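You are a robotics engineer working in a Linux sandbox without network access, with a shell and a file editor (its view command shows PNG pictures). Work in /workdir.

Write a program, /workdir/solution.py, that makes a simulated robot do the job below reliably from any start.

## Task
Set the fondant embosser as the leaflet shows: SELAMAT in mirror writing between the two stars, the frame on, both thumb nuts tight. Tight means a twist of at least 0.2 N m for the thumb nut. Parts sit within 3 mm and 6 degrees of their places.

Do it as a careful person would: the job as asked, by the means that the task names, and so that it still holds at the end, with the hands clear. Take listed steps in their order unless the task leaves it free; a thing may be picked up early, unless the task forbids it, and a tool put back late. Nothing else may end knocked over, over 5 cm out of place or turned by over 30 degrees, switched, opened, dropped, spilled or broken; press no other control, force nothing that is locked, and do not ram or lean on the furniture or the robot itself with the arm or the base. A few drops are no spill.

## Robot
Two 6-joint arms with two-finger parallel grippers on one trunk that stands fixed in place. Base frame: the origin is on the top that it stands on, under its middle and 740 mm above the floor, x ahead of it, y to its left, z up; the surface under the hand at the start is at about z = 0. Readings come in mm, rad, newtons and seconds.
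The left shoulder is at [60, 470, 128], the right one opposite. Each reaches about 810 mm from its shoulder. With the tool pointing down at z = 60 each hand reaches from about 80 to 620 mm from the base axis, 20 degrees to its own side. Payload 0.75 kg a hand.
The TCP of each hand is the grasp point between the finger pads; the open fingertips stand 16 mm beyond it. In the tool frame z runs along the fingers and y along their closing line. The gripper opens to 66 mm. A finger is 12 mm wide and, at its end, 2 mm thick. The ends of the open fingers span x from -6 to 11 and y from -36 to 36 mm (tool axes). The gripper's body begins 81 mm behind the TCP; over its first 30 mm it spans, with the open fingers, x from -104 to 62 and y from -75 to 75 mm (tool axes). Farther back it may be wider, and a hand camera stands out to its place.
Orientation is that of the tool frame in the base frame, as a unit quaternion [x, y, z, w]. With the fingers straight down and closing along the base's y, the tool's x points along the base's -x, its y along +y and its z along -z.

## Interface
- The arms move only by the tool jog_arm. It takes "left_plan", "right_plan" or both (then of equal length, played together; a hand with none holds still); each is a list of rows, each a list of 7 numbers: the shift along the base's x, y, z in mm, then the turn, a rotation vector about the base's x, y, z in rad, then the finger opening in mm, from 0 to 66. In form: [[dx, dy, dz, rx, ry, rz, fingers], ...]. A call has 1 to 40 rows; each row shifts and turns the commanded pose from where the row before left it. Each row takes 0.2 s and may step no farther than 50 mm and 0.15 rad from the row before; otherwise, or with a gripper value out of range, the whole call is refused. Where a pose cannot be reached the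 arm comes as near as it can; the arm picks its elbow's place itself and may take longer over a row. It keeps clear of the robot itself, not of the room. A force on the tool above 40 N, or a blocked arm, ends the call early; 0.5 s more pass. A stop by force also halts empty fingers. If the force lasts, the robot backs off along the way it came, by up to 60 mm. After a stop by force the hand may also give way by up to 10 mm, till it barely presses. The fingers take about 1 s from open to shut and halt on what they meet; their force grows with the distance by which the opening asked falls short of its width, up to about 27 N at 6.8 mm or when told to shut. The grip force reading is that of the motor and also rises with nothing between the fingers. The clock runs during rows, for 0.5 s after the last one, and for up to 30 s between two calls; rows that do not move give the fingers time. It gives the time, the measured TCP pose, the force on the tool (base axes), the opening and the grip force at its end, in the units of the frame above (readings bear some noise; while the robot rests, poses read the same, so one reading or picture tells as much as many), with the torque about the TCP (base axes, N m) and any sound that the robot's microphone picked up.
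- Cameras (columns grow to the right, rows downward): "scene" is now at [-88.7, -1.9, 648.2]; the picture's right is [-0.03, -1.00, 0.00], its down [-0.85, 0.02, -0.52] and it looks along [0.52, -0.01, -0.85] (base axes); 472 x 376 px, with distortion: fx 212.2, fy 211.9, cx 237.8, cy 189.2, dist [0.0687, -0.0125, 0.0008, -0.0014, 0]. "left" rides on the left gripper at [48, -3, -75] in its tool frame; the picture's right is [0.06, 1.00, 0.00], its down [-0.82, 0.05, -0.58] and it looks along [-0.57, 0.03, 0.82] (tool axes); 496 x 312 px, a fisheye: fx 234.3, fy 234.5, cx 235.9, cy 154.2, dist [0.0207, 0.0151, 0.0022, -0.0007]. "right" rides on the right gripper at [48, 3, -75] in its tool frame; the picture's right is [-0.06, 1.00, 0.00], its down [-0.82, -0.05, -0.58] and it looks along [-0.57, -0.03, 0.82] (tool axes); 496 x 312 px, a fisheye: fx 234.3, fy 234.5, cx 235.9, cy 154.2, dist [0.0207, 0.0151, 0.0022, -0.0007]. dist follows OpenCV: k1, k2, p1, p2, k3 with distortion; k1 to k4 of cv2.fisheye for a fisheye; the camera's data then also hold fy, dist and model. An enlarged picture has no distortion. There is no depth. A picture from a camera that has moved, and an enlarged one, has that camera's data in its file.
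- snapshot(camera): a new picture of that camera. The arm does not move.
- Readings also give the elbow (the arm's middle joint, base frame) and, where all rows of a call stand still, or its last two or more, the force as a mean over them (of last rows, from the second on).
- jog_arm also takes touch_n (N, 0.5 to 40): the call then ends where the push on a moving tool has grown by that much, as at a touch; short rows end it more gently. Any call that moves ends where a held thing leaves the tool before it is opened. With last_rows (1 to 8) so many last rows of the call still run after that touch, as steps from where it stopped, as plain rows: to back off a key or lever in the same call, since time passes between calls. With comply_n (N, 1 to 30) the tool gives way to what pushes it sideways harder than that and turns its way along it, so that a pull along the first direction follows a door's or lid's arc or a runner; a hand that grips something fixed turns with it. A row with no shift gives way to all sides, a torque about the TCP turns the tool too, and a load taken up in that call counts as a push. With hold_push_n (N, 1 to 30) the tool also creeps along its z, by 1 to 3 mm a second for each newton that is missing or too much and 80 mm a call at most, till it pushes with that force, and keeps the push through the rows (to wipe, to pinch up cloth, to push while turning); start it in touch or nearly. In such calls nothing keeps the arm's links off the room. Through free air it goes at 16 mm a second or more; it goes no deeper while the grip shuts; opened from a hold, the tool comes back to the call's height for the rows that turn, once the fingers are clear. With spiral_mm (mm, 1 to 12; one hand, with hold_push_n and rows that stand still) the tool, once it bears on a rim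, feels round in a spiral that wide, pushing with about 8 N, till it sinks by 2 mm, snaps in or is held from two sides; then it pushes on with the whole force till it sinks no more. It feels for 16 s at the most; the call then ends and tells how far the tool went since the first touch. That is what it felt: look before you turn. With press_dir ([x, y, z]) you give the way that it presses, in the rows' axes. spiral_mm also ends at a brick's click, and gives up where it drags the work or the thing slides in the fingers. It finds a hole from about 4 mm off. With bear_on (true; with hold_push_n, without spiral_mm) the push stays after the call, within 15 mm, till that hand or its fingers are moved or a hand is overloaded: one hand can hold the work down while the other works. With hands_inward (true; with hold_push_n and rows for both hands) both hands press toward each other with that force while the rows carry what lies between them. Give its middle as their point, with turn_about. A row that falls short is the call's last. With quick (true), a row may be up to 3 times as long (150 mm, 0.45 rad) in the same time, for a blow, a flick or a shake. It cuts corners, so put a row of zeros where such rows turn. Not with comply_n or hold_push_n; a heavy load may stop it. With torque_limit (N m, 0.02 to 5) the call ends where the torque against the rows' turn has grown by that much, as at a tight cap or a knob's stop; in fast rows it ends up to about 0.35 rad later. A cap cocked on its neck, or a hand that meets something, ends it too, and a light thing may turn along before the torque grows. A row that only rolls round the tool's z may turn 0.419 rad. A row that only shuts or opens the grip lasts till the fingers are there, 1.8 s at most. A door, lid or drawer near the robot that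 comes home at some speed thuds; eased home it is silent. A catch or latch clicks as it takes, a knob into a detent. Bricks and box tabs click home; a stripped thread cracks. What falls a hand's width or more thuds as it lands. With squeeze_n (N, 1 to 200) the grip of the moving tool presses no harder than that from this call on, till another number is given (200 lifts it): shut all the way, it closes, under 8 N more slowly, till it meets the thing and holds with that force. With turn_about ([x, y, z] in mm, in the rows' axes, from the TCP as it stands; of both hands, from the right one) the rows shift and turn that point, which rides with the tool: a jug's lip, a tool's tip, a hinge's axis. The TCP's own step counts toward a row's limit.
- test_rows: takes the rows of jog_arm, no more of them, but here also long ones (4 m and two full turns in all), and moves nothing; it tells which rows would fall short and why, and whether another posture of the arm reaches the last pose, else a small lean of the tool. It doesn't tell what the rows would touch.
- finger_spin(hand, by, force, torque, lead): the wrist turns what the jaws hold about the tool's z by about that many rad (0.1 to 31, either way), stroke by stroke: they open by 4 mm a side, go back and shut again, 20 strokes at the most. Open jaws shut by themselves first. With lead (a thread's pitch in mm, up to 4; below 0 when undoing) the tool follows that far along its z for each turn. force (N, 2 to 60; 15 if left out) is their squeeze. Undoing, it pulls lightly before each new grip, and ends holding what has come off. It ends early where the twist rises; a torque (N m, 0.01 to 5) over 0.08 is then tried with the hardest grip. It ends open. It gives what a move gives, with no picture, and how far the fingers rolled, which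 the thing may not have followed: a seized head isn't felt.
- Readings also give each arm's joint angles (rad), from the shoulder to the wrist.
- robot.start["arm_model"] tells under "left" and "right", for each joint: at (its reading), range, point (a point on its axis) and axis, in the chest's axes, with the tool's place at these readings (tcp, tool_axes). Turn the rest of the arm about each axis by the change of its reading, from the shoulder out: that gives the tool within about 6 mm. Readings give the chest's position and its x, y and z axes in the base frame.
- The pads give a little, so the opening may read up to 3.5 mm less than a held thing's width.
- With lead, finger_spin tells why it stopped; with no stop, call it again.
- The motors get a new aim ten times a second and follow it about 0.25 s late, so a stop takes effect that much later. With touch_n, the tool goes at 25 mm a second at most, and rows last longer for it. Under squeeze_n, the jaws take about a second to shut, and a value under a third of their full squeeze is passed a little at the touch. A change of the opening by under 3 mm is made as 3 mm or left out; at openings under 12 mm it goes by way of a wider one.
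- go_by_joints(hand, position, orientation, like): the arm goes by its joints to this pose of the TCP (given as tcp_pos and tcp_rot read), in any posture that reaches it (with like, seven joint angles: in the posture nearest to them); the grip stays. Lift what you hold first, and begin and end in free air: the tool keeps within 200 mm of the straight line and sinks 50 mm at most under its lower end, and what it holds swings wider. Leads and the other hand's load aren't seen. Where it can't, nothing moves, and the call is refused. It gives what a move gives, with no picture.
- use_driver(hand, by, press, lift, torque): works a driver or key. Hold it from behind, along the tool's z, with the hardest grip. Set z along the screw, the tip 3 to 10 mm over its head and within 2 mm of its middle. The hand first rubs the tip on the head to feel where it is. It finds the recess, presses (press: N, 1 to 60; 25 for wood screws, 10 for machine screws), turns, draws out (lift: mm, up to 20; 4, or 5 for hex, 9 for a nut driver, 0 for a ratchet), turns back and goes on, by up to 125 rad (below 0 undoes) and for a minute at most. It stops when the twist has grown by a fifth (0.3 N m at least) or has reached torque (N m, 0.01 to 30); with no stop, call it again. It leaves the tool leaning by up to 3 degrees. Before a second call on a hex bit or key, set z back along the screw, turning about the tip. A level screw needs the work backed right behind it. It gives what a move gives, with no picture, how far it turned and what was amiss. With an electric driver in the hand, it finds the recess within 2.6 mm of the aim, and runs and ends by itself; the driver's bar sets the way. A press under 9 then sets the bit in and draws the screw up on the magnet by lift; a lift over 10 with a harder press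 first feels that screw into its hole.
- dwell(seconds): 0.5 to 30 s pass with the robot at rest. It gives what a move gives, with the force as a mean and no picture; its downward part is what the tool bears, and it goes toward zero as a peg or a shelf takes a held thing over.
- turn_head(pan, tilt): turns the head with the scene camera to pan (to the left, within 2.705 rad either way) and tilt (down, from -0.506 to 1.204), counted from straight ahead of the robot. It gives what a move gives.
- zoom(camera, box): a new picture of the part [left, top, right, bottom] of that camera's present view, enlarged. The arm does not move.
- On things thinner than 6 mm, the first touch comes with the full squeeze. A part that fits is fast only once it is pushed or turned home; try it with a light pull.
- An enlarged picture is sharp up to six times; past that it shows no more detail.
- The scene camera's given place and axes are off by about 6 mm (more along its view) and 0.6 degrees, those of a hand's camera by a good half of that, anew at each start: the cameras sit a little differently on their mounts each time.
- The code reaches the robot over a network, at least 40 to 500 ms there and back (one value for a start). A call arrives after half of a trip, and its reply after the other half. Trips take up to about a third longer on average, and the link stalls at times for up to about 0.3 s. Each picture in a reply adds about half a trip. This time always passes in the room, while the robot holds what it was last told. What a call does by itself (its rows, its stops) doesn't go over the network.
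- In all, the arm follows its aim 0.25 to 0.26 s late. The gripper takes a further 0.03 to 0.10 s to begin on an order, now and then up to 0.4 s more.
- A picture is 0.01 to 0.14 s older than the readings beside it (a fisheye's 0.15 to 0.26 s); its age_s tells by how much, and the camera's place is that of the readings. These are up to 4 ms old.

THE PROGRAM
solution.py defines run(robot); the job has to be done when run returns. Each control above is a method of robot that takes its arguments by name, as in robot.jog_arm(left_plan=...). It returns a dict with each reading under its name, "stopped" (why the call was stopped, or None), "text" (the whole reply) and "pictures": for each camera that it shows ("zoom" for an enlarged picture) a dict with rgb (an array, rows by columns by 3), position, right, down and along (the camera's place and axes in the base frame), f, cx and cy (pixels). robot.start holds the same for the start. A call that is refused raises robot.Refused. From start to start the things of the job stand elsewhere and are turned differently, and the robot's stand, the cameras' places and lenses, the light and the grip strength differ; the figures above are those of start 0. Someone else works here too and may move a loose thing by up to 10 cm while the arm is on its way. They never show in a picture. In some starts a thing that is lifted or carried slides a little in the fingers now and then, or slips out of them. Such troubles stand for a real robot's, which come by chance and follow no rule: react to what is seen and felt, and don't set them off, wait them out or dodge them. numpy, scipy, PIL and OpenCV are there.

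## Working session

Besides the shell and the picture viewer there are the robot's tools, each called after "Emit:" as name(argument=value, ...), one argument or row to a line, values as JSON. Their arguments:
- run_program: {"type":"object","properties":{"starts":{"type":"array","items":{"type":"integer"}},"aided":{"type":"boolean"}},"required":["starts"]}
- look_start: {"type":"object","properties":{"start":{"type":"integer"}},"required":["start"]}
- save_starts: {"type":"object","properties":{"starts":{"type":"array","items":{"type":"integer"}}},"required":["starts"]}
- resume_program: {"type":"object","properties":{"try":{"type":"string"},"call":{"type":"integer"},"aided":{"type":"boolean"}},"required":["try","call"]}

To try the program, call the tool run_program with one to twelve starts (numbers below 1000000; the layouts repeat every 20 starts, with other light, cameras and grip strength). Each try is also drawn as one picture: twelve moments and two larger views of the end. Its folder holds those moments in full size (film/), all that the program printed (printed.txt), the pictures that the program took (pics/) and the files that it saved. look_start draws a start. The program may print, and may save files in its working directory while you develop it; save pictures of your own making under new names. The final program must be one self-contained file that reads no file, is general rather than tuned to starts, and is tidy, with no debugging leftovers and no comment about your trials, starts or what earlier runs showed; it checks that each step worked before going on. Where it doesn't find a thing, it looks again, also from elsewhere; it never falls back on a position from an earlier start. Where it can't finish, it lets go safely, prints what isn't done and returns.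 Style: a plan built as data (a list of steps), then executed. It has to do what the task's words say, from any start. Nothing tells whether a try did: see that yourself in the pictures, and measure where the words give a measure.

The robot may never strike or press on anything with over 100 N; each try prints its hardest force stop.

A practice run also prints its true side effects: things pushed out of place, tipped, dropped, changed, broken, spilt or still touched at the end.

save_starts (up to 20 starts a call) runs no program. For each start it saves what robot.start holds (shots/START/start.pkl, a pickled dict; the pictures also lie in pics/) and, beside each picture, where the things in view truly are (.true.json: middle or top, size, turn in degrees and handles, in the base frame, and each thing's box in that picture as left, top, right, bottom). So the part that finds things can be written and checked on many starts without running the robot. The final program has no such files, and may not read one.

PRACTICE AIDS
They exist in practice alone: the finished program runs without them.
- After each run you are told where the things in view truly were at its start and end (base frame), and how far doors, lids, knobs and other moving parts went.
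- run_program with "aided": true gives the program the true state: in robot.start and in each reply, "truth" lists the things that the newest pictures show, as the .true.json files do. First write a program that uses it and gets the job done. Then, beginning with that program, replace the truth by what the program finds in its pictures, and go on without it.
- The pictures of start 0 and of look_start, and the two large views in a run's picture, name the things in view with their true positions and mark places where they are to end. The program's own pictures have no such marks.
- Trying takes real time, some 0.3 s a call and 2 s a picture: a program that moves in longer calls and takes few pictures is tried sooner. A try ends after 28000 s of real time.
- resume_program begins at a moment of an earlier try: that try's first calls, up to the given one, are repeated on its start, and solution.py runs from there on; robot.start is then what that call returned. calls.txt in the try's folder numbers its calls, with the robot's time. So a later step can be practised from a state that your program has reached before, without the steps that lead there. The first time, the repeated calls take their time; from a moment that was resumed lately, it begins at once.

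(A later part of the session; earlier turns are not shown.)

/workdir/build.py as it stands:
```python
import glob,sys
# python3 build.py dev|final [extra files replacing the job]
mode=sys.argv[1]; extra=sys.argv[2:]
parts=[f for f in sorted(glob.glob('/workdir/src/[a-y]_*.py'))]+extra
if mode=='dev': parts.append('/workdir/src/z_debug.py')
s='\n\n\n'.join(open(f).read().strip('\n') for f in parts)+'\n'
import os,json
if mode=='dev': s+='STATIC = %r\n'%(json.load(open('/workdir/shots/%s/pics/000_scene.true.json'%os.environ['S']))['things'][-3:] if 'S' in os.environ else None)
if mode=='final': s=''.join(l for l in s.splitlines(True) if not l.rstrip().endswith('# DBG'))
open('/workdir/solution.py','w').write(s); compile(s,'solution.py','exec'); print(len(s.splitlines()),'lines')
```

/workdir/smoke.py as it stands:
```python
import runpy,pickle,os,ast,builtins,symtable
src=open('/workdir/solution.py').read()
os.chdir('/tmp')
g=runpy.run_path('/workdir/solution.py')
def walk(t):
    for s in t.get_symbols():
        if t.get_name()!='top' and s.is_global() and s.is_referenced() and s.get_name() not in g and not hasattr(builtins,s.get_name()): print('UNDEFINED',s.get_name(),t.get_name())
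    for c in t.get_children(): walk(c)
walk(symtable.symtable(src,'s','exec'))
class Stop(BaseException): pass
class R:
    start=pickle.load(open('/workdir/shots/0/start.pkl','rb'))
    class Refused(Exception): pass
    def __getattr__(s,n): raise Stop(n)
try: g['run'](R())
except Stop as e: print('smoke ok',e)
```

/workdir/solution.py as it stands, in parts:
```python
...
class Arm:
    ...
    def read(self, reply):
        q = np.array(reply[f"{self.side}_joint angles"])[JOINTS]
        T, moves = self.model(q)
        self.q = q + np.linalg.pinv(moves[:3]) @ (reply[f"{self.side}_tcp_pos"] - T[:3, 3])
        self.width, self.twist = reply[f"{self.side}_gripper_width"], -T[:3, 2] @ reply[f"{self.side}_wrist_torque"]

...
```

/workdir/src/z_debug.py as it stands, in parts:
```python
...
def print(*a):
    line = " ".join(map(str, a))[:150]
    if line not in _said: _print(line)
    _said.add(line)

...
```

View /workdir/m.png

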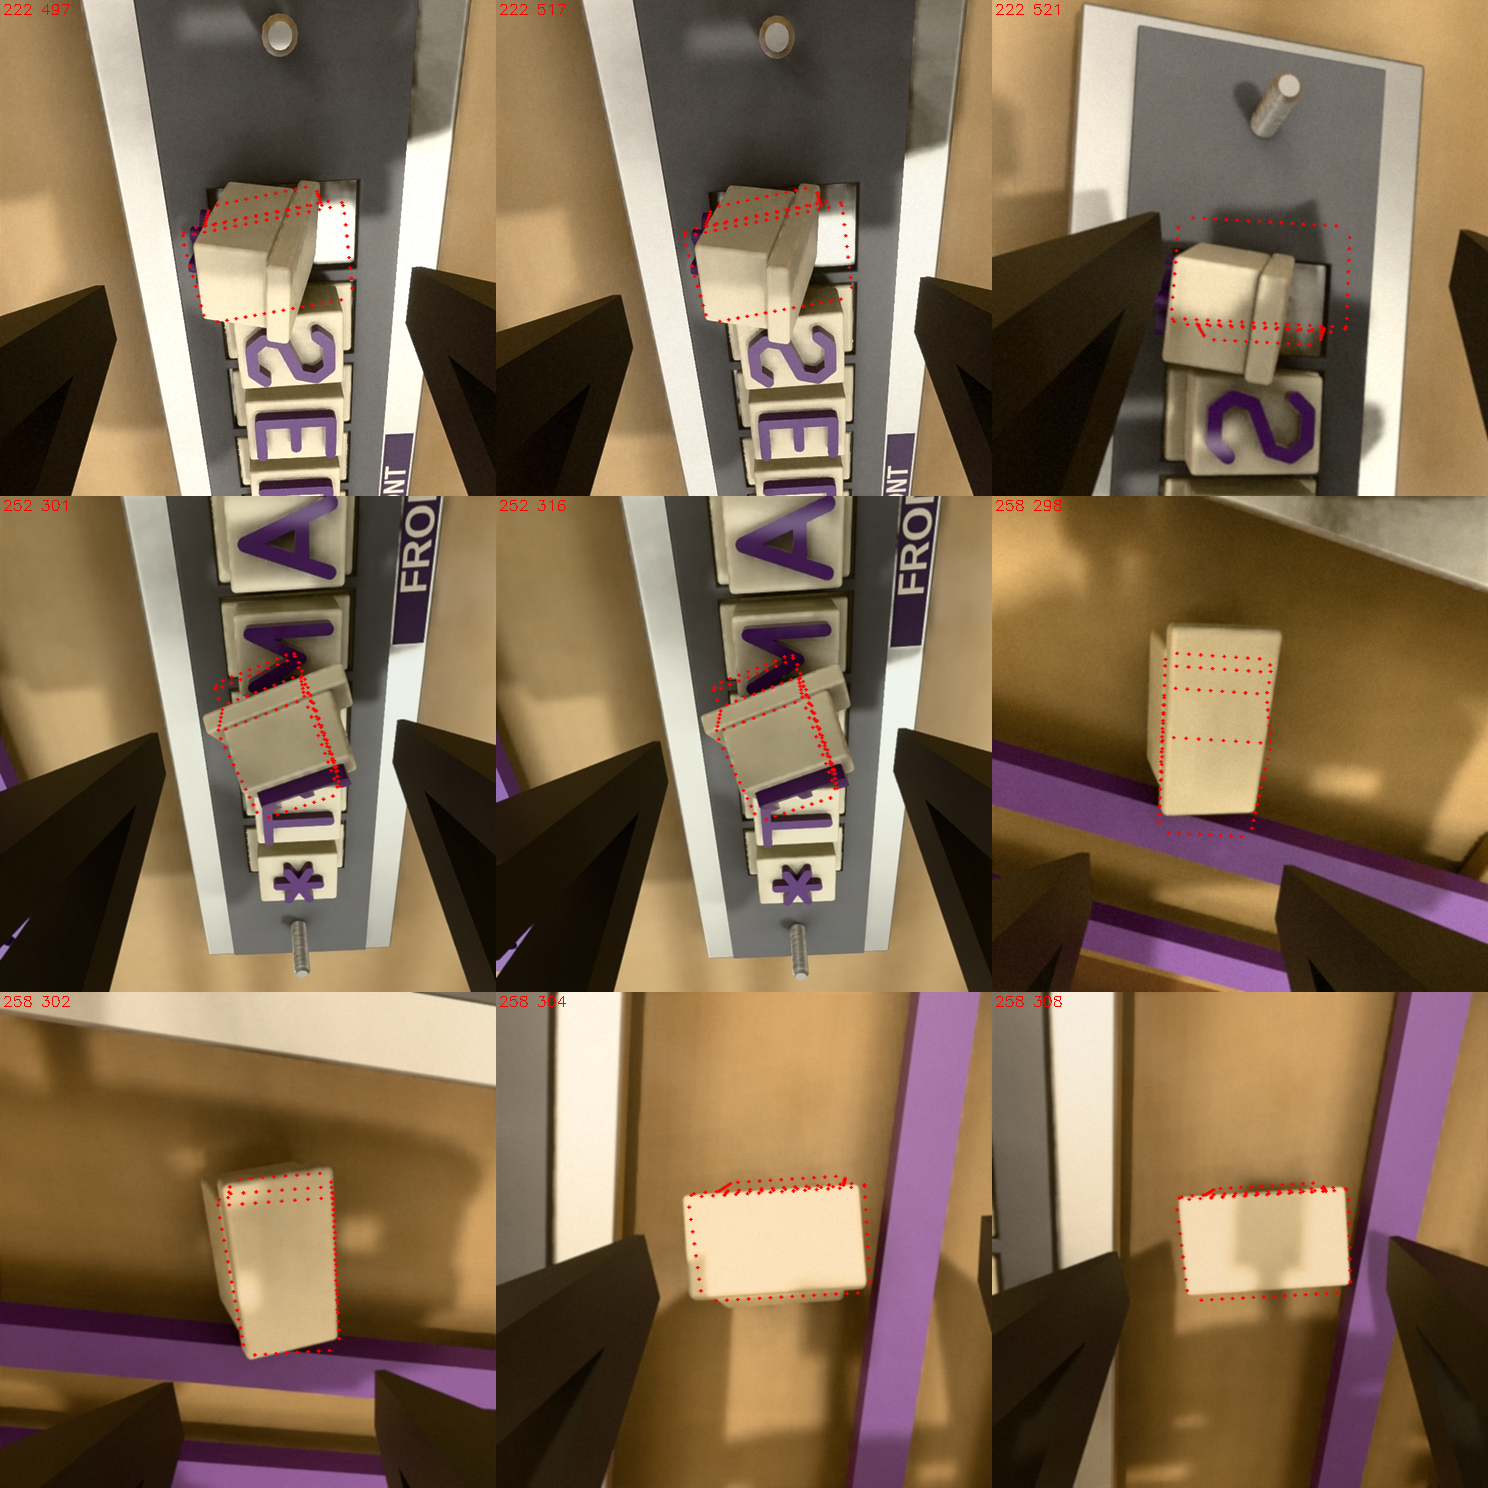

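```bash
cd /workdir && python3 build.py final && python3 smoke.py && awk 'length>120' solution.py | wc -l && grep -nEi "dbg|note\(|record\(|SPY|truth|pickle|open\(|TESTDROP|trial|start [0-9]|earlier run" solution.py; python3 -m pyflakes solution.py 2>&1 | head; python3 - <<'E'
import ast,re,collections
s=open('/workdir/solution.py').read(); t=ast.parse(s)
names=[n.name for n in ast.walk(t) if isinstance(n,(ast.FunctionDef,ast.ClassDef))]
names+=[x.id for n in t.body if isinstance(n,ast.Assign) for tg in n.targets for x in ast.walk(tg) if isinstance(x,ast.Name)]
c=collections.Counter(re.findall(r'\w+',s))
print('used once:',[n for n in names if c[n]<2])
E
head -20 solution.py; cp solution.py solution_final_053.py.txt
```

```text
1947 lines
smoke ok jog_arm
0
python3.13: No module named pyflakes
used once: ['run']
"""Sets the fondant embosser: nine tiles in the leaflet's order, the clamp frame, both thumb nuts.

Lengths are in mm and angles in rad. A pose is a 4 x 4 matrix.
"""
import collections
import copy
import functools
import itertools

import cv2
import numpy as np
from scipy.spatial.transform import Rotation

X, Y, Z = np.eye(3)


# ---------------------------------------------------------------- geometry

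def turn(vector):
    return cv2.Rodrigues(np.array(vector, float))[0]
```

Emit:
run_program(
  starts=[2024,2025,2026,2027,2028,2029,2030,2031,2032,2033,2034,2035],
)

```text
start 2024: the program ran to its end; ended at 1487 s after 718 calls; force stops 0; side effects: none; picture: runs/053_start2024/film.png
truly, at the start (base frame, mm): star tile middle [228.0, 318.0, 26.0], turned 54.0 degrees; letter t tile middle [204.0, -140.0, 26.0], turned -124.0 degrees; letter a tile middle [387.0, 159.0, 26.0], turned 45.0 degrees; letter m tile middle [369.0, -236.0, 26.0], turned 73.0 degrees; letter a tile middle [197.0, 139.0, 26.0], turned -63.0 degrees; letter l tile middle [218.0, 37.0, 26.0], turned 28.0 degrees; letter e tile middle [308.0, 200.0, 26.0], turned 114.0 degrees; letter s tile middle [416.0, 272.0, 26.0], turned 164.0 degrees; star tile middle [403.0, -394.0, 26.0], turned 30.0 degrees; clamp frame middle [425.0, -35.0, 28.0], turned -90.0 degrees; thumb nut middle [420.0, -237.0, 24.0], turned 162.0 degrees; thumb nut middle [425.0, -310.0, 24.0], turned 180.0 degrees; embosser bed middle [305.0, -35.0, 34.0], turned -90.0 degrees; embosser work board middle [325.0, -35.0, 12.0], turned -90.0 degrees; fondant embosser leaflet middle [620.0, -87.0, 133.0], turned -89.0 degrees
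truly, at the end (base frame, mm): star tile middle [304.0, 63.0, 38.0], turned 90.0 degrees; letter t tile middle [305.0, 39.0, 38.0], turned -90.0 degrees; letter a tile middle [304.0, -35.0, 38.0], turned -91.0 degrees; letter m tile middle [304.0, -11.0, 38.0], turned -90.0 degrees; letter a tile middle [304.0, 15.0, 38.0], turned -90.0 degrees; letter l tile middle [304.0, -59.0, 38.0], turned -90.0 degrees; letter e tile middle [305.0, -83.0, 38.0], turned -90.0 degrees; letter s tile middle [304.0, -109.0, 38.0], turned -89.0 degrees; star tile middle [304.0, -133.0, 38.0], turned 90.0 degrees; clamp frame middle [304.0, -35.0, 35.0], turned -90.0 degrees; thumb nut middle [304.0, 103.0, 49.0], turned 53.0 degrees; thumb nut middle [305.0, -173.0, 49.0], turned -108.0 degrees; embosser bed middle [305.0, -35.0, 34.0], turned -90.0 degrees; embosser work board middle [325.0, -35.0, 12.0], turned -90.0 degrees
The embosser is set.

start 2025: the program ran to its end; ended at 1539 s after 788 calls; force stops 0; side effects: none; picture: runs/053_start2025/film.png
truly, at the start (base frame, mm): star tile middle [242.0, 301.0, 26.0], turned 173.0 degrees; letter t tile middle [186.0, -279.0, 26.0], turned -146.0 degrees; letter a tile middle [371.0, 36.0, 26.0], turned -173.0 degrees; letter m tile middle [315.0, -249.0, 26.0], turned 8.0 degrees; letter a tile middle [158.0, 130.0, 19.0], turned 77.0 degrees; letter l tile middle [212.0, -383.0, 26.0], turned 150.0 degrees; letter e tile middle [289.0, 265.0, 26.0], turned 93.0 degrees; letter s tile middle [322.0, 217.0, 26.0], turned 56.0 degrees; star tile middle [288.0, -390.0, 26.0], turned -28.0 degrees; clamp frame middle [425.0, -35.0, 28.0], turned -90.0 degrees; thumb nut middle [425.0, -245.0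, 24.0], turned 180.0 degrees; thumb nut middle [425.0, -310.0, 24.0], turned 180.0 degrees; embosser bed middle [305.0, -35.0, 34.0], turned -90.0 degrees; embosser work board middle [325.0, -35.0, 12.0], turned -90.0 degrees; fondant embosser leaflet middle [612.0, -69.0, 133.0], turned -95.0 degrees
truly, at the end (base frame, mm): star tile middle [302.0, 64.0, 38.0], turned 90.0 degrees; letter t tile middle [302.0, 39.0, 38.0], turned -89.0 degrees; letter a tile middle [303.0, 14.0, 38.0], turned -90.0 degrees; letter m tile middle [303.0, -10.0, 38.0], turned -90.0 degrees; letter a tile middle [303.0, -34.0, 38.0], turned -89.0 degrees; letter l tile middle [303.0, -59.0, 38.0], turned -89.0 degrees; letter e tile middle [303.0, -83.0, 38.0], turned -90.0 degrees; letter s tile middle [304.0, -108.0, 38.0], turned 91.0 degrees; star tile middle [304.0, -132.0, 38.0], turned -90.0 degrees; clamp frame middle [304.0, -35.0, 35.0], turned -90.0 degrees; thumb nut middle [302.0, 104.0, 49.0], turned -35.0 degrees; thumb nut middle [305.0, -172.0, 49.0], turned 163.0 degrees
seat the L in pocket 6: the part is not where it was
The embosser is set.

start 2026: the program ran to its end; ended at 1606 s after 775 calls; force stops 0; side effects: none; picture: runs/053_start2026/film.png
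truly, at the start (base frame, mm): star tile middle [230.0, 154.0, 26.0], turned 67.0 degrees; letter t tile middle [143.0, -322.0, 10.0], turned -145.0 degrees; letter a tile middle [372.0, 154.0, 26.0], turned 105.0 degrees; letter m tile middle [368.0, -247.0, 26.0], turned -173.0 degrees; letter a tile middle [145.0, 161.0, 10.0], turned 52.0 degrees; letter l tile middle [228.0, -359.0, 26.0], turned -70.0 degrees; letter e tile middle [460.0, 203.0, 26.0], turned -29.0 degrees; letter s tile middle [333.0, 302.0, 26.0], turned -75.0 degrees; star tile middle [316.0, -333.0, 26.0], turned -138.0 degrees; clamp frame middle [425.0, -35.0, 28.0], turned -90.0 degrees; thumb nut middle [425.0, -245.0, 24.0], turned 180.0 degrees; thumb nut middle [425.0, -310.0, 24.0], turned 180.0 degrees; embosser bed middle [305.0, -35.0, 34.0], turned -90.0 degrees; embosser work board middle [325.0, -35.0, 12.0], turned -90.0 degrees; fondant embosser leaflet middle [628.0, -102.0, 133.0], turned -86.0 degrees
truly, at the end (base frame, mm): star tile middle [305.0, 63.0, 38.0], turned 90.0 degrees; letter t tile middle [305.0, 39.0, 38.0], turned -90.0 degrees; letter a tile middle [305.0, 14.0, 38.0], turned -90.0 degrees; letter m tile middle [305.0, -11.0, 38.0], turned -90.0 degrees; letter a tile middle [305.0, -35.0, 38.0], turned -90.0 degrees; letter l tile middle [305.0, -59.0, 38.0], turned -90.0 degrees; letter e tile middle [305.0, -85.0, 38.0], turned -90.0 degrees; letter s tile middle [305.0, -109.0, 38.0], turned -90.0 degrees; star tile middle [305.0, -133.0, 38.0], turned -90.0 degrees; clamp frame middle [305.0, -35.0, 35.0], turned -90.0 degrees; thumb nut middle [305.0, 103.0, 49.0], turned 65.0 degrees; thumb nut middle [305.0, -173.0, 49.0], turned -111.0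 degrees
seat the E in pocket 7: the part is not where it was
The embosser is set.

start 2027: the program ran to its end; ended at 1448 s after 687 calls; force stops 0; side effects: none; picture: runs/053_start2027/film.png
truly, at the start (base frame, mm): star tile middle [145.0, 148.0, 10.0], turned 156.0 degrees; letter t tile middle [157.0, -271.0, 19.0], turned 81.0 degrees; letter a tile middle [388.0, 153.0, 26.0], turned -28.0 degrees; letter m tile middle [316.0, -240.0, 26.0], turned 81.0 degrees; letter a tile middle [201.0, -61.0, 26.0], turned -125.0 degrees; letter l tile middle [141.0, 28.0, 10.0], turned -39.0 degrees; letter e tile middle [289.0, 271.0, 26.0], turned -170.0 degrees; letter s tile middle [451.0, 257.0, 26.0], turned 154.0 degrees; star tile middle [301.0, -340.0, 26.0], turned 90.0 degrees; clamp frame middle [425.0, -35.0, 28.0], turned -90.0 degrees; thumb nut middle [425.0, -245.0, 24.0], turned 180.0 degrees; thumb nut middle [431.0, -317.0, 24.0], turned 104.0 degrees; embosser bed middle [305.0, -35.0, 34.0], turned -90.0 degrees; embosser work board middle [325.0, -35.0, 12.0], turned -90.0 degrees; fondant embosser leaflet middle [596.0, 8.0, 133.0], turned -90.0 degrees
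truly, at the end (base frame, mm): star tile middle [305.0, 63.0, 38.0], turned 90.0 degrees; letter t tile middle [304.0, 38.0, 38.0], turned -90.0 degrees; letter a tile middle [305.0, -35.0, 38.0], turned -90.0 degrees; letter m tile middle [304.0, -11.0, 38.0], turned -90.0 degrees; letter a tile middle [305.0, 14.0, 38.0], turned -91.0 degrees; letter l tile middle [305.0, -60.0, 38.0], turned -90.0 degrees; letter e tile middle [305.0, -84.0, 38.0], turned -90.0 degrees; letter s tile middle [305.0, -109.0, 38.0], turned 90.0 degrees; star tile middle [305.0, -134.0, 38.0], turned 90.0 degrees; clamp frame middle [305.0, -36.0, 35.0], turned -90.0 degrees; thumb nut middle [305.0, 103.0, 49.0], turned -23.0 degrees; thumb nut middle [305.0, -173.0, 49.0], turned 178.0 degrees
The embosser is set.

start 2028: the program ran to its end; ended at 1233 s after 664 calls; force stops 0; side effects: none; picture: runs/053_start2028/film.png
truly, at the start (base frame, mm): star tile middle [225.0, 286.0, 26.0], turned -124.0 degrees; letter t tile middle [161.0, -298.0, 19.0], turned 90.0 degrees; letter a tile middle [345.0, 175.0, 26.0], turned -87.0 degrees; letter m tile middle [372.0, -252.0, 26.0], turned 82.0 degrees; letter a tile middle [182.0, 141.0, 26.0], turned 179.0 degrees; letter l tile middle [236.0, -38.0, 26.0], turned -175.0 degrees; letter e tile middle [466.0, 226.0, 26.0], turned -91.0 degrees; letter s tile middle [324.0, 232.0, 26.0], turned -97.0 degrees; star tile middle [377.0, -402.0, 26.0], turned 15.0 degrees; clamp frame middle [425.0, -35.0, 28.0], turned -90.0 degrees; thumb nut middle [425.0, -245.0, 24.0], turned 180.0 degrees; thumb nut middle [425.0, -310.0, 24.0], turned 180.0 degrees; embosser bed middle [305.0, -35.0, 34.0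], turned -90.0 degrees; embosser work board middle [325.0, -35.0, 12.0], turned -90.0 degrees; fondant embosser leaflet middle [622.0, -103.0, 133.0], turned -94.0 degrees
truly, at the end (base frame, mm): star tile middle [305.0, 63.0, 38.0], turned -90.0 degrees; letter t tile middle [305.0, 38.0, 38.0], turned -90.0 degrees; letter a tile middle [305.0, 14.0, 38.0], turned -90.0 degrees; letter m tile middle [305.0, -11.0, 38.0], turned -91.0 degrees; letter a tile middle [305.0, -35.0, 38.0], turned -90.0 degrees; letter l tile middle [305.0, -60.0, 38.0], turned -89.0 degrees; letter e tile middle [305.0, -84.0, 38.0], turned -90.0 degrees; letter s tile middle [305.0, -108.0, 38.0], turned -90.0 degrees; star tile middle [304.0, -133.0, 38.0], turned 90.0 degrees; clamp frame middle [305.0, -35.0, 35.0], turned -90.0 degrees; thumb nut middle [305.0, 103.0, 49.0], turned -23.0 degrees; thumb nut middle [305.0, -173.0, 49.0], turned 160.0 degrees; embosser bed middle [305.0, -35.0, 34.0], turned -90.0 degrees
The embosser is set.

start 2029: the program ran to its end; ended at 1328 s after 698 calls; force stops 0; side effects: none; picture: runs/053_start2029/film.png
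truly, at the start (base frame, mm): star tile middle [270.0, 320.0, 26.0], turned -146.0 degrees; letter t tile middle [203.0, -134.0, 26.0], turned -167.0 degrees; letter a tile middle [370.0, 51.0, 26.0], turned 174.0 degrees; letter m tile middle [347.0, -228.0, 26.0], turned -93.0 degrees; letter a tile middle [202.0, 21.0, 26.0], turned 119.0 degrees; letter l tile middle [217.0, -213.0, 26.0], turned 47.0 degrees; letter e tile middle [394.0, 317.0, 26.0], turned -97.0 degrees; letter s tile middle [452.0, 259.0, 26.0], turned -157.0 degrees; star tile middle [381.0, -373.0, 26.0], turned 168.0 degrees; clamp frame middle [425.0, -35.0, 28.0], turned -90.0 degrees; thumb nut middle [407.0, -252.0, 24.0], turned 123.0 degrees; thumb nut middle [423.0, -320.0, 24.0], turned 59.0 degrees; embosser bed middle [305.0, -35.0, 34.0], turned -90.0 degrees; embosser work board middle [325.0, -35.0, 12.0], turned -90.0 degrees; fondant embosser leaflet middle [620.0, 1.0, 133.0], turned -94.0 degrees
truly, at the end (base frame, mm): star tile middle [305.0, 63.0, 38.0], turned -90.0 degrees; letter t tile middle [305.0, 38.0, 38.0], turned -90.0 degrees; letter a tile middle [305.0, 14.0, 38.0], turned -90.0 degrees; letter m tile middle [305.0, -11.0, 38.0], turned -90.0 degrees; letter a tile middle [305.0, -35.0, 38.0], turned -90.0 degrees; letter l tile middle [305.0, -60.0, 38.0], turned -90.0 degrees; letter e tile middle [305.0, -84.0, 38.0], turned -90.0 degrees; letter s tile middle [305.0, -109.0, 38.0], turned 90.0 degrees; star tile middle [305.0, -133.0, 38.0], turned -90.0 degrees; clamp frame middle [305.0, -35.0, 35.0], turned -90.0 degrees; thumb nut middle [305.0, 103.0, 49.0], turned 17.0 degrees; thumb nut middle [305.0, -173.0, 49.0], turned 138.0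 degrees; embosser bed middle [305.0, -35.0, 34.0], turned -90.0 degrees; embosser work board middle [325.0, -35.0, 12.0], turned -90.0 degrees
The embosser is set.

start 2030: the program ran to its end; ended at 1466 s after 742 calls; force stops 0; side effects: none; picture: runs/053_start2030/film.png
truly, at the start (base frame, mm): star tile middle [214.0, 88.0, 26.0], turned 114.0 degrees; letter t tile middle [159.0, -325.0, 10.0], turned 17.0 degrees; letter a tile middle [376.0, 164.0, 26.0], turned -109.0 degrees; letter m tile middle [345.0, -245.0, 26.0], turned -93.0 degrees; letter a tile middle [185.0, 284.0, 26.0], turned -68.0 degrees; letter l tile middle [205.0, -177.0, 26.0], turned 158.0 degrees; letter e tile middle [416.0, 238.0, 26.0], turned 131.0 degrees; letter s tile middle [352.0, 205.0, 26.0], turned 104.0 degrees; star tile middle [327.0, -407.0, 26.0], turned -157.0 degrees; clamp frame middle [425.0, -35.0, 28.0], turned -90.0 degrees; thumb nut middle [425.0, -245.0, 24.0], turned 180.0 degrees; thumb nut middle [440.0, -296.0, 24.0], turned 134.0 degrees; embosser bed middle [305.0, -35.0, 34.0], turned -90.0 degrees; embosser work board middle [325.0, -35.0, 12.0], turned -90.0 degrees; fondant embosser leaflet middle [613.0, -152.0, 133.0], turned -83.0 degrees
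truly, at the end (base frame, mm): star tile middle [305.0, 63.0, 38.0], turned 90.0 degrees; letter t tile middle [305.0, 38.0, 38.0], turned -90.0 degrees; letter a tile middle [304.0, 14.0, 38.0], turned -90.0 degrees; letter m tile middle [305.0, -11.0, 38.0], turned -90.0 degrees; letter a tile middle [305.0, -35.0, 38.0], turned -90.0 degrees; letter l tile middle [305.0, -60.0, 38.0], turned -90.0 degrees; letter e tile middle [305.0, -84.0, 38.0], turned -90.0 degrees; letter s tile middle [305.0, -109.0, 38.0], turned 90.0 degrees; star tile middle [305.0, -134.0, 38.0], turned -90.0 degrees; clamp frame middle [304.0, -36.0, 35.0], turned -90.0 degrees; thumb nut middle [305.0, 103.0, 49.0], turned -25.0 degrees; thumb nut middle [305.0, -173.0, 49.0], turned -152.0 degrees
seat the right thumb nut: the part is not where it was
The embosser is set.

start 2031: the program ran to its end; ended at 1267 s after 694 calls; force stops 0; side effects: none; picture: runs/053_start2031/film.png
truly, at the start (base frame, mm): star tile middle [248.0, 255.0, 26.0], turned -102.0 degrees; letter t tile middle [216.0, -19.0, 26.0], turned 52.0 degrees; letter a tile middle [396.0, 163.0, 26.0], turned -164.0 degrees; letter m tile middle [283.0, -228.0, 26.0], turned -50.0 degrees; letter a tile middle [235.0, 162.0, 26.0], turned 80.0 degrees; letter l tile middle [180.0, -110.0, 26.0], turned -31.0 degrees; letter e tile middle [468.0, 209.0, 26.0], turned -152.0 degrees; letter s tile middle [347.0, 270.0, 26.0], turned -34.0 degrees; star tile middle [430.0, -384.0, 26.0], turned -11.0 degrees; clamp frame middle [425.0, -35.0, 28.0], turned -90.0 degrees; thumb nut middle [433.0, -225.0, 24.0], turned -159.0 degrees; thumb nut middle [425.0, -310.0, 24.0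], turned 180.0 degrees; embosser bed middle [305.0, -35.0, 34.0], turned -90.0 degrees; embosser work board middle [325.0, -35.0, 12.0], turned -90.0 degrees; fondant embosser leaflet middle [637.0, -105.0, 133.0], turned -85.0 degrees
truly, at the end (base frame, mm): star tile middle [304.0, 63.0, 38.0], turned -90.0 degrees; letter t tile middle [304.0, 39.0, 38.0], turned -90.0 degrees; letter a tile middle [304.0, -35.0, 38.0], turned -90.0 degrees; letter m tile middle [305.0, -11.0, 38.0], turned -90.0 degrees; letter a tile middle [304.0, 14.0, 38.0], turned -90.0 degrees; letter l tile middle [304.0, -60.0, 38.0], turned -89.0 degrees; letter e tile middle [304.0, -84.0, 38.0], turned -90.0 degrees; letter s tile middle [305.0, -109.0, 38.0], turned -90.0 degrees; star tile middle [304.0, -133.0, 38.0], turned 90.0 degrees; clamp frame middle [304.0, -35.0, 35.0], turned -90.0 degrees; thumb nut middle [304.0, 103.0, 49.0], turned 91.0 degrees; thumb nut middle [304.0, -173.0, 49.0], turned -106.0 degrees; embosser bed middle [304.0, -35.0, 34.0], turned -90.0 degrees
The embosser is set.

start 2032: the program ran to its end; ended at 1386 s after 701 calls; force stops 0; side effects: none; picture: runs/053_start2032/film.png
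truly, at the start (base frame, mm): star tile middle [209.0, 120.0, 26.0], turned 118.0 degrees; letter t tile middle [265.0, -260.0, 26.0], turned -142.0 degrees; letter a tile middle [284.0, 162.0, 26.0], turned 166.0 degrees; letter m tile middle [316.0, -231.0, 26.0], turned -26.0 degrees; letter a tile middle [191.0, 28.0, 26.0], turned -34.0 degrees; letter l tile middle [207.0, -363.0, 26.0], turned -28.0 degrees; letter e tile middle [329.0, 321.0, 26.0], turned -13.0 degrees; letter s tile middle [278.0, 335.0, 26.0], turned -24.0 degrees; star tile middle [396.0, -408.0, 26.0], turned 86.0 degrees; clamp frame middle [425.0, -35.0, 28.0], turned -90.0 degrees; thumb nut middle [425.0, -245.0, 24.0], turned 180.0 degrees; thumb nut middle [425.0, -310.0, 24.0], turned 180.0 degrees; embosser bed middle [305.0, -35.0, 34.0], turned -90.0 degrees; embosser work board middle [325.0, -35.0, 12.0], turned -90.0 degrees; fondant embosser leaflet middle [603.0, -37.0, 133.0], turned -92.0 degrees
truly, at the end (base frame, mm): star tile middle [305.0, 63.0, 38.0], turned 90.0 degrees; letter t tile middle [306.0, 38.0, 38.0], turned -90.0 degrees; letter a tile middle [306.0, -35.0, 38.0], turned -90.0 degrees; letter m tile middle [305.0, -11.0, 38.0], turned -90.0 degrees; letter a tile middle [305.0, 14.0, 38.0], turned -90.0 degrees; letter l tile middle [305.0, -59.0, 38.0], turned -90.0 degrees; letter e tile middle [306.0, -84.0, 38.0], turned -90.0 degrees; letter s tile middle [305.0, -109.0, 38.0], turned -90.0 degrees; star tile middle [305.0, -133.0, 38.0], turned 90.0 degrees; clamp frame middle [305.0, -36.0, 35.0], turned -90.0 degrees; thumb nut middle [305.0, 103.0, 49.0], turned -22.0 degrees; thumb nut middle [305.0, -173.0, 49.0], turned 161.0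 degrees
The embosser is set.

start 2033: the program ran to its end; ended at 1424 s after 768 calls; force stops 0; side effects: none; picture: runs/053_start2033/film.png
truly, at the start (base frame, mm): star tile middle [225.0, 73.0, 26.0], turned -3.0 degrees; letter t tile middle [269.0, -397.0, 26.0], turned 133.0 degrees; letter a tile middle [395.0, 161.0, 26.0], turned 150.0 degrees; letter m tile middle [371.0, -206.0, 26.0], turned 171.0 degrees; letter a tile middle [234.0, 5.0, 26.0], turned 89.0 degrees; letter l tile middle [202.0, -136.0, 26.0], turned -26.0 degrees; letter e tile middle [397.0, 322.0, 26.0], turned 154.0 degrees; letter s tile middle [325.0, 296.0, 26.0], turned -141.0 degrees; star tile middle [374.0, -338.0, 26.0], turned -120.0 degrees; clamp frame middle [425.0, -35.0, 28.0], turned -90.0 degrees; thumb nut middle [425.0, -245.0, 24.0], turned 180.0 degrees; thumb nut middle [440.0, -298.0, 24.0], turned 88.0 degrees; embosser bed middle [305.0, -35.0, 34.0], turned -90.0 degrees; embosser work board middle [325.0, -35.0, 12.0], turned -90.0 degrees; fondant embosser leaflet middle [636.0, -61.0, 133.0], turned -98.0 degrees
truly, at the end (base frame, mm): star tile middle [299.0, 64.0, 38.0], turned -89.0 degrees; letter t tile middle [300.0, 39.0, 38.0], turned -89.0 degrees; letter a tile middle [301.0, -34.0, 38.0], turned -89.0 degrees; letter m tile middle [300.0, -10.0, 38.0], turned -89.0 degrees; letter a tile middle [300.0, 14.0, 38.0], turned -89.0 degrees; letter l tile middle [302.0, -58.0, 38.0], turned -89.0 degrees; letter e tile middle [302.0, -83.0, 38.0], turned -89.0 degrees; letter s tile middle [303.0, -107.0, 38.0], turned -89.0 degrees; star tile middle [304.0, -132.0, 38.0], turned -89.0 degrees;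 clamp frame middle [301.0, -35.0, 35.0], turned -89.0 degrees; thumb nut middle [299.0, 104.0, 49.0], turned -24.0 degrees; thumb nut middle [304.0, -172.0, 49.0], turned 68.0 degrees; embosser bed middle [301.0, -34.0, 34.0], turned -89.0 degrees
The embosser is set.

start 2034: the program ran to its end; ended at 1523 s after 676 calls; force stops 0; side effects: none; picture: runs/053_start2034/film.png
truly, at the start (base frame, mm): star tile middle [159.0, 84.0, 19.0], turned -130.0 degrees; letter t tile middle [241.0, -396.0, 26.0], turned 16.0 degrees; letter a tile middle [345.0, 175.0, 26.0], turned -87.0 degrees; letter m tile middle [304.0, -249.0, 26.0], turned 167.0 degrees; letter a tile middle [204.0, 195.0, 26.0], turned -154.0 degrees; letter l tile middle [202.0, -321.0, 26.0], turned 42.0 degrees; letter e tile middle [444.0, 228.0, 26.0], turned 74.0 degrees; letter s tile middle [314.0, 293.0, 26.0], turned -146.0 degrees; star tile middle [287.0, -406.0, 26.0], turned -9.0 degrees; clamp frame middle [425.0, -35.0, 28.0], turned -90.0 degrees; thumb nut middle [425.0, -245.0, 24.0], turned 180.0 degrees; thumb nut middle [425.0, -310.0, 24.0], turned 180.0 degrees; embosser bed middle [305.0, -35.0, 34.0], turned -90.0 degrees; embosser work board middle [325.0, -35.0, 12.0], turned -90.0 degrees; fondant embosser leaflet middle [614.0, -136.0, 133.0], turned -93.0 degrees
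truly, at the end (base frame, mm): star tile middle [305.0, 63.0, 38.0], turned 89.0 degrees; letter t tile middle [305.0, 38.0, 38.0], turned -90.0 degrees; letter a tile middle [305.0, 14.0, 38.0], turned -90.0 degrees; letter m tile middle [305.0, -11.0, 38.0], turned -90.0 degrees; letter a tile middle [305.0, -35.0, 38.0], turned -90.0 degrees; letter l tile middle [305.0, -60.0, 38.0], turned -90.0 degrees; letter e tile middle [305.0, -84.0, 38.0], turned -90.0 degrees; letter s tile middle [305.0, -109.0, 38.0], turned -90.0 degrees; star tile middle [305.0, -133.0, 38.0], turned 90.0 degrees; clamp frame middle [305.0, -36.0, 35.0], turned -90.0 degrees; thumb nut middle [305.0, 103.0, 49.0], turned -23.0 degrees; thumb nut middle [305.0, -173.0, 49.0], turned 163.0 degrees
The embosser is set.

start 2035: the program ran to its end; ended at 1540 s after 714 calls; force stops 0; side effects: none; picture: runs/053_start2035/film.png
truly, at the start (base frame, mm): star tile middle [256.0, 297.0, 26.0], turned -1.0 degrees; letter t tile middle [231.0, -336.0, 26.0], turned 11.0 degrees; letter a tile middle [414.0, 157.0, 26.0], turned -81.0 degrees; letter m tile middle [345.0, -245.0, 26.0], turned -93.0 degrees; letter a tile middle [160.0, 211.0, 19.0], turned 89.0 degrees; letter l tile middle [197.0, -184.0, 26.0], turned -162.0 degrees; letter e tile middle [311.0, 298.0, 26.0], turned -101.0 degrees; letter s tile middle [321.0, 214.0, 26.0], turned 8.0 degrees; star tile middle [391.0, -405.0, 26.0], turned 62.0 degrees; clamp frame middle [425.0, -35.0, 28.0], turned -90.0 degrees; thumb nut middle [425.0, -245.0, 24.0], turned 180.0 degrees; thumb nut middle [425.0, -310.0, 24.0], turned 180.0 degrees; embosser bed middle [305.0, -35.0, 34.0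], turned -90.0 degrees; embosser work board middle [325.0, -35.0, 12.0], turned -90.0 degrees; fondant embosser leaflet middle [596.0, -4.0, 133.0], turned -90.0 degrees
truly, at the end (base frame, mm): star tile middle [304.0, 63.0, 38.0], turned 90.0 degrees; letter t tile middle [305.0, 38.0, 38.0], turned -89.0 degrees; letter a tile middle [305.0, 14.0, 38.0], turned -90.0 degrees; letter m tile middle [304.0, -11.0, 38.0], turned -90.0 degrees; letter a tile middle [304.0, -35.0, 38.0], turned -90.0 degrees; letter l tile middle [305.0, -59.0, 38.0], turned -90.0 degrees; letter e tile middle [305.0, -84.0, 38.0], turned -90.0 degrees; letter s tile middle [305.0, -109.0, 38.0], turned -90.0 degrees; star tile middle [305.0, -133.0, 38.0], turned 90.0 degrees; clamp frame middle [305.0, -36.0, 35.0], turned -90.0 degrees; thumb nut middle [305.0, 103.0, 49.0], turned -21.0 degrees; thumb nut middle [305.0, -173.0, 49.0], turned -140.0 degrees; embosser bed middle [305.0, -35.0, 34.0], turned -90.0 degrees
seat the T in pocket 2: the part is not where it was
The embosser is set.
```

View /workdir/runs/053_start2033/film.png

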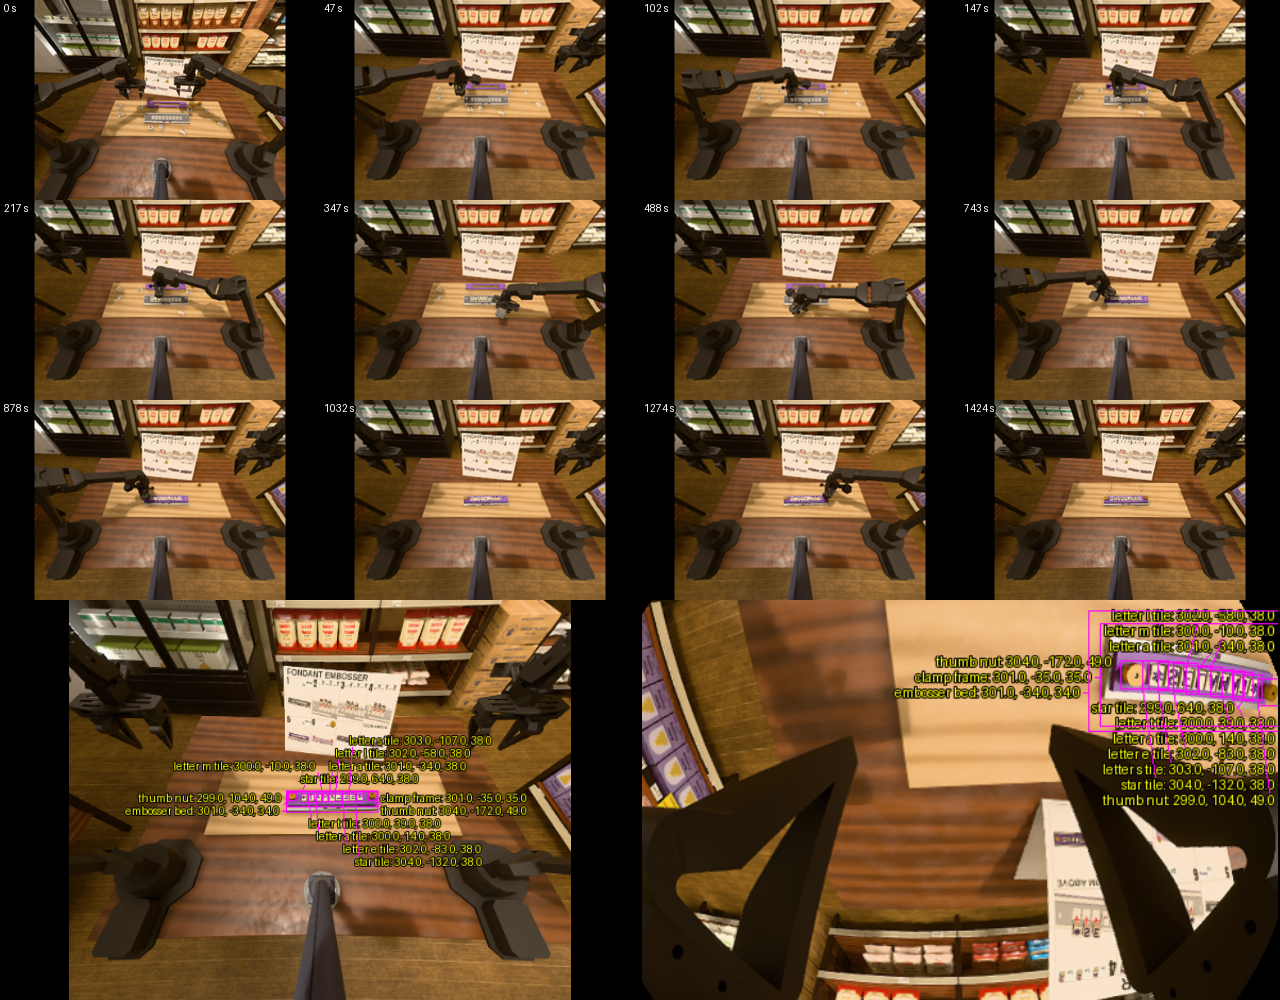

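```bash
cd /workdir; cmp solution.py solution_final_053.py.txt && cmp solution.py runs/053_start2033/solution.py && echo same; ls runs/053_start2033; cat tmp/r3.py; sed -n '/def grip/,$p' src/d_arm.py
```

```text
same
calls.txt
film
film.png
pics
printed.txt
solution.py
import pickle,sys,glob,numpy as np
for d in sorted(glob.glob('/workdir/runs/%s_*'%sys.argv[1])):
    R=pickle.load(open(d+'/rec.pkl','rb'))
    out={'left':[], 'right':[]}; prev=0
    for r in R:
        if r[0]=='call' and r[2]=='jog_arm':
            side='left' if 'left_plan' in r[3] else 'right'
            plan=np.array(r[3][side+'_plan']); rep=r[4]
            if len(plan)==6 and np.abs(plan[:,:3]).max()==0 and abs(plan[:,5].sum())>.03:
                if r[1]!=prev+1: out[side].append('|')
                out[side].append('%d'%round(100*rep[side+'_wrist_torque'][2])); prev=r[1]; f=rep[side+'_finger_force']
    print(d[-8:],f,'L',' '.join(out['left']),'  R',' '.join(out['right']))
    def grip(self, opening):
        self.opening = float(opening)
        self.send([], rest=3)
```

```bash
cd /workdir && python3 build.py dev && python3 smoke.py; sed -n '/def send/,/def grip/p' src/d_arm.py
```

```text
2036 lines
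calls 0 pictures 0 cpu 0
smoke ok jog_arm
    def send(self, aims, rest=2):
        rows, last = [], self.model(self.aim)[0]
        for T in (self.model(q)[0] for q in aims):
            step, last = step_between(last, T), T
            parts = 1 + int(max(norm(step[:3]) / 48, norm(step[3:]) / 0.145))
            rows += [[*(step / parts).tolist(), self.opening]] * parts
        rows += [[0.0] * 6 + [self.opening]] * rest
        self.aim = aims[-1] if len(aims) else self.aim
        for first in range(0, len(rows), 40):
            reply = self.jog(rows[first:first + 40])
            if reply["stopped"]:
                raise Trouble(f"the {self.side} arm stopped: {reply['stopped']}")

    def lead_terms(self, q, way):
        """How each unknown adds to the lead of joints that have come to q this way (1 or -1 for each)."""
        T, moves = self.model(q)
        lever = moves[2] - 100 * np.cross(moves[3:].T, T[:3, 2])[:, 2]
        offset = np.linalg.pinv(moves)
        return np.c_[offset[:, :3], offset[:, 3:] @ T[:3, :3], np.diag(lever)[:, 1:3],
                     np.diag(way * np.abs(lever))[:, SHOULDER], np.eye(6)]

    def follow(self, path, free=True):
        """Takes the joints along the path. In free air, where they come to rest tells more about their lead."""
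        kept = np.r_[np.ones(9), np.full(6, np.exp(-0.1 - norm(path[-1] - self.q) / 0.5))]
        self.sag, self.sag_cov = kept * self.sag, np.outer(kept, kept) * self.sag_cov + (1 - kept ** 2) * SAG_COV
        before = self.q  # DBG
        mark, lead, way, aims = self.q, self.aim - self.q, np.zeros(6), []
        for q in path:
            going = np.abs(q - mark) > 0.0003
            way, mark = np.where(going, np.sign(q - mark), way), np.where(going, q, mark)
            aims.append(q + np.where(way != 0, self.lead_terms(q, way) @ self.sag + way * PLAY, lead))
        if len(aims) == 1:
            aims = [self.aim + part * (aims[0] - self.aim) for part in (0.55, 0.85, 1)]
        self.send(aims)
        record("move", self.side, before, path[-1], way, self.aim, self.q, self.sag, len(path), free)  # DBG
        if free and norm(step_between(self.tool, self.tool_at(path[-1])) * (1, 1, 1, 150, 150, 150)) > 25:
            self.lose_aim()
            raise Trouble(f"the {self.side} arm fell short of its place")
        if free and self.aim is aims[-1]:
            terms = self.lead_terms(path[-1], way)[way != 0]
            doubt = terms @ self.sag_cov @ terms.T + np.diag(SCATTER[way != 0] ** 2)
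            gain = self.sag_cov @ terms.T @ np.linalg.inv(doubt)
            self.sag = self.sag + gain @ (path[-1] - self.q)[way != 0]
            self.sag_cov = self.sag_cov - gain @ terms @ self.sag_cov

    def line(self, start, T, stride):
        """Joint angles that take the tool from the start angles to the pose, or near it, in a straight line."""
        near = start if np.abs(step_between(self.tool_at(start), T)[3:]).max() < 0.5 else None
        for _ in range(12):
            goal = self.joints_for(T, near)
            if goal is not None:
                break
            T = moved(T, 4 * unit((self.pivots[0] - T[:3, 3]) * (1, 1, 0)))
        else:
            raise Trouble(f"the {self.side} arm can't reach its place")
        origin = self.tool_at(start)[:3, 3]
        count = 1 + int(1.5 * max(norm(T[:3, 3] - origin) / stride, np.abs(goal - start).max() / 0.16))
        path = []
        for t in (0.5 - 0.5 * np.cos(np.pi * (k + 1) / count) for k in range(count)):
            blend = start + t * (goal - start)
            q = self.joints_for(pose(self.tool_at(blend)[:3, :3], origin + t * (T[:3, 3] - origin)), blend)
            path.append(blend if q is None else q)
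        return path

    def goto(self, *poses, stride=40, free=True):
        path = [self.q]
        for T in poses:
            path += self.line(path[-1], T, stride)
        self.follow(path[1:], free)

    def settle(self, goal, part, slack, above=0.0, tries=7):
        """Nudges the part (a pose in the tool's axes) to where the shoulder alone would lower it onto the goal.

        A joint that moves lands a little off, so only those are moved that gain more than they scatter.
        The slack is what is good enough: sideways, in height, in tilt and in yaw.
        """
        weights = 1 / np.array(slack)[[0, 0, 1, 2, 2, 3]]
        for attempt in range(tries):
            here = self.tool @ part
            moves = self.model(self.q + self.fault[3:9])[1]
            moves[:3] += np.cross(moves[3:].T, here[:3, 3] - self.tool[:3, 3]).T
            miss, options = step_between(here, goal), []
            for chosen in itertools.product((0, 1), repeat=5):
                used = np.insert(chosen, SHOULDER, 1).astype(bool)
                A = weights[:, None] * moves * used
                change = np.linalg.lstsq(A, weights * miss, rcond=None)[0] * used
                left = norm(weights * miss - A @ change)
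                options.append((left ** 2 + 0.5 * np.sum(np.delete(A * SCATTER, SHOULDER, 1) ** 2), left, change))
            change = np.zeros(6) if options[0][1] < 1 else min(options[1:], key=lambda option: option[0])[2]
            change[SHOULDER] = 0
            rise = miss[2] + above - moves[2] @ change
            if abs(rise) > slack[1] * (1 + attempt / 4):
                change[SHOULDER] = rise / moves[2, SHOULDER]
            if not change.any():
                break
            self.follow([self.q + change])
        note("  settle", attempt, options[0][1], step_between(self.tool @ part, goal))  # DBG

    def lower(self, depth):
        """Lowers the tool with the shoulder alone; what it meets on the way is pressed only lightly."""
        change = np.eye(6)[SHOULDER] * -depth / self.model(self.q)[1][2, SHOULDER]
        count = 3 + int(abs(depth) / 3)
        self.follow([self.q + change * (k + 1) / count for k in range(count)], free=False)

    def touch_down(self):
        self.jog([[0.0, 0.0, -8.0, 0.0, 0.0, 0.0, self.opening]] * 20, touch_n=15)

    def wiggle_to(self, T, radius=1.4):
        """Goes slowly to the pose in small circles, so that the load doesn't stay caught on an edge."""
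        path = np.array(self.line(self.q, T, 0.6))
        levers = np.linalg.norm(self.model(self.q)[1][:2, [0, WRIST]], axis=0)
        angles = np.arange(len(path) - 3)[:, None] - (0, np.pi / 2)
        path[:-3, [0, WRIST]] += radius * np.sin(angles) / levers
        self.follow(path, free=False)

    def relax(self):
        """Takes friction's part out of the shoulder's lead, so that the arm won't creep while the wrist rolls."""
        aim = self.aim.copy()
        aim[SHOULDER] = self.q[SHOULDER] + self.lead_terms(self.q, np.zeros(6))[SHOULDER] @ self.sag
        self.send([aim], rest=0)

    @property
    def rolled(self):
        """The angle that the wrist is sent to, counted the way that a nut in the fingers tightens."""
        return self.handed * self.aim[ROLL]

    def roll(self, angle, rows=14, rest=0, **limits):
        """Rolls the wrist to this angle, and tells whether a rising twist stopped it.
        The commanded pose turns about its axis without the offset, so that the other joints stand still."""
        T, change = self.model(self.aim)[0], angle - self.rolled
        axis = T[:3, :3] @ turn(-self.sag[3:6]) @ Z
        self.aim = self.solve(moved(T, (0, 0, 0, *axis * change)), self.aim + self.handed * change * np.eye(6)[ROLL])
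        plan = [[0.0, 0.0, 0.0, *(axis * change / rows).tolist(), self.opening]] * rows
        plan += [[0.0] * 6 + [self.opening]] * rest
        reply = self.jog(plan, **limits)
        note("  roll", self.rolled, self.tool[:3, 3], self.width, reply[f"{self.side}_finger_force"], self.twist, [(t["centre"], t["yaw"]) for t in reply.get("truth", []) if "nut" in t["name"] and norm(t["centre"] - self.tool[:3, 3]) < 50])  # DBG
        if reply["stopped"] and "torque" not in reply["stopped"]:
            raise Trouble(f"the {self.side} arm stopped: {reply['stopped']}")
        return bool(reply["stopped"])

    def twist_home(self, wanted):
        """Rolls on in small steps till the twist has grown to what is wanted or the fingers slip; gives the twist."""
        twist, peak, stalls, width = 0, 0, 0, self.width
        for _ in range(14):
            self.roll(self.rolled + 0.04, 2, rest=4)
            steady, twist = (twist + self.twist) / 2, self.twist
            peak, stalls = max(peak, steady), stalls + 1 if peak > max(steady, 0.6 * wanted) else 0
            if peak > wanted or stalls > 2 or self.width < width - 0.9:
                break
        return peak

    @property
    def holding(self):
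        return self.opening == 0 and self.width > 6

    def grip(self, opening):
```

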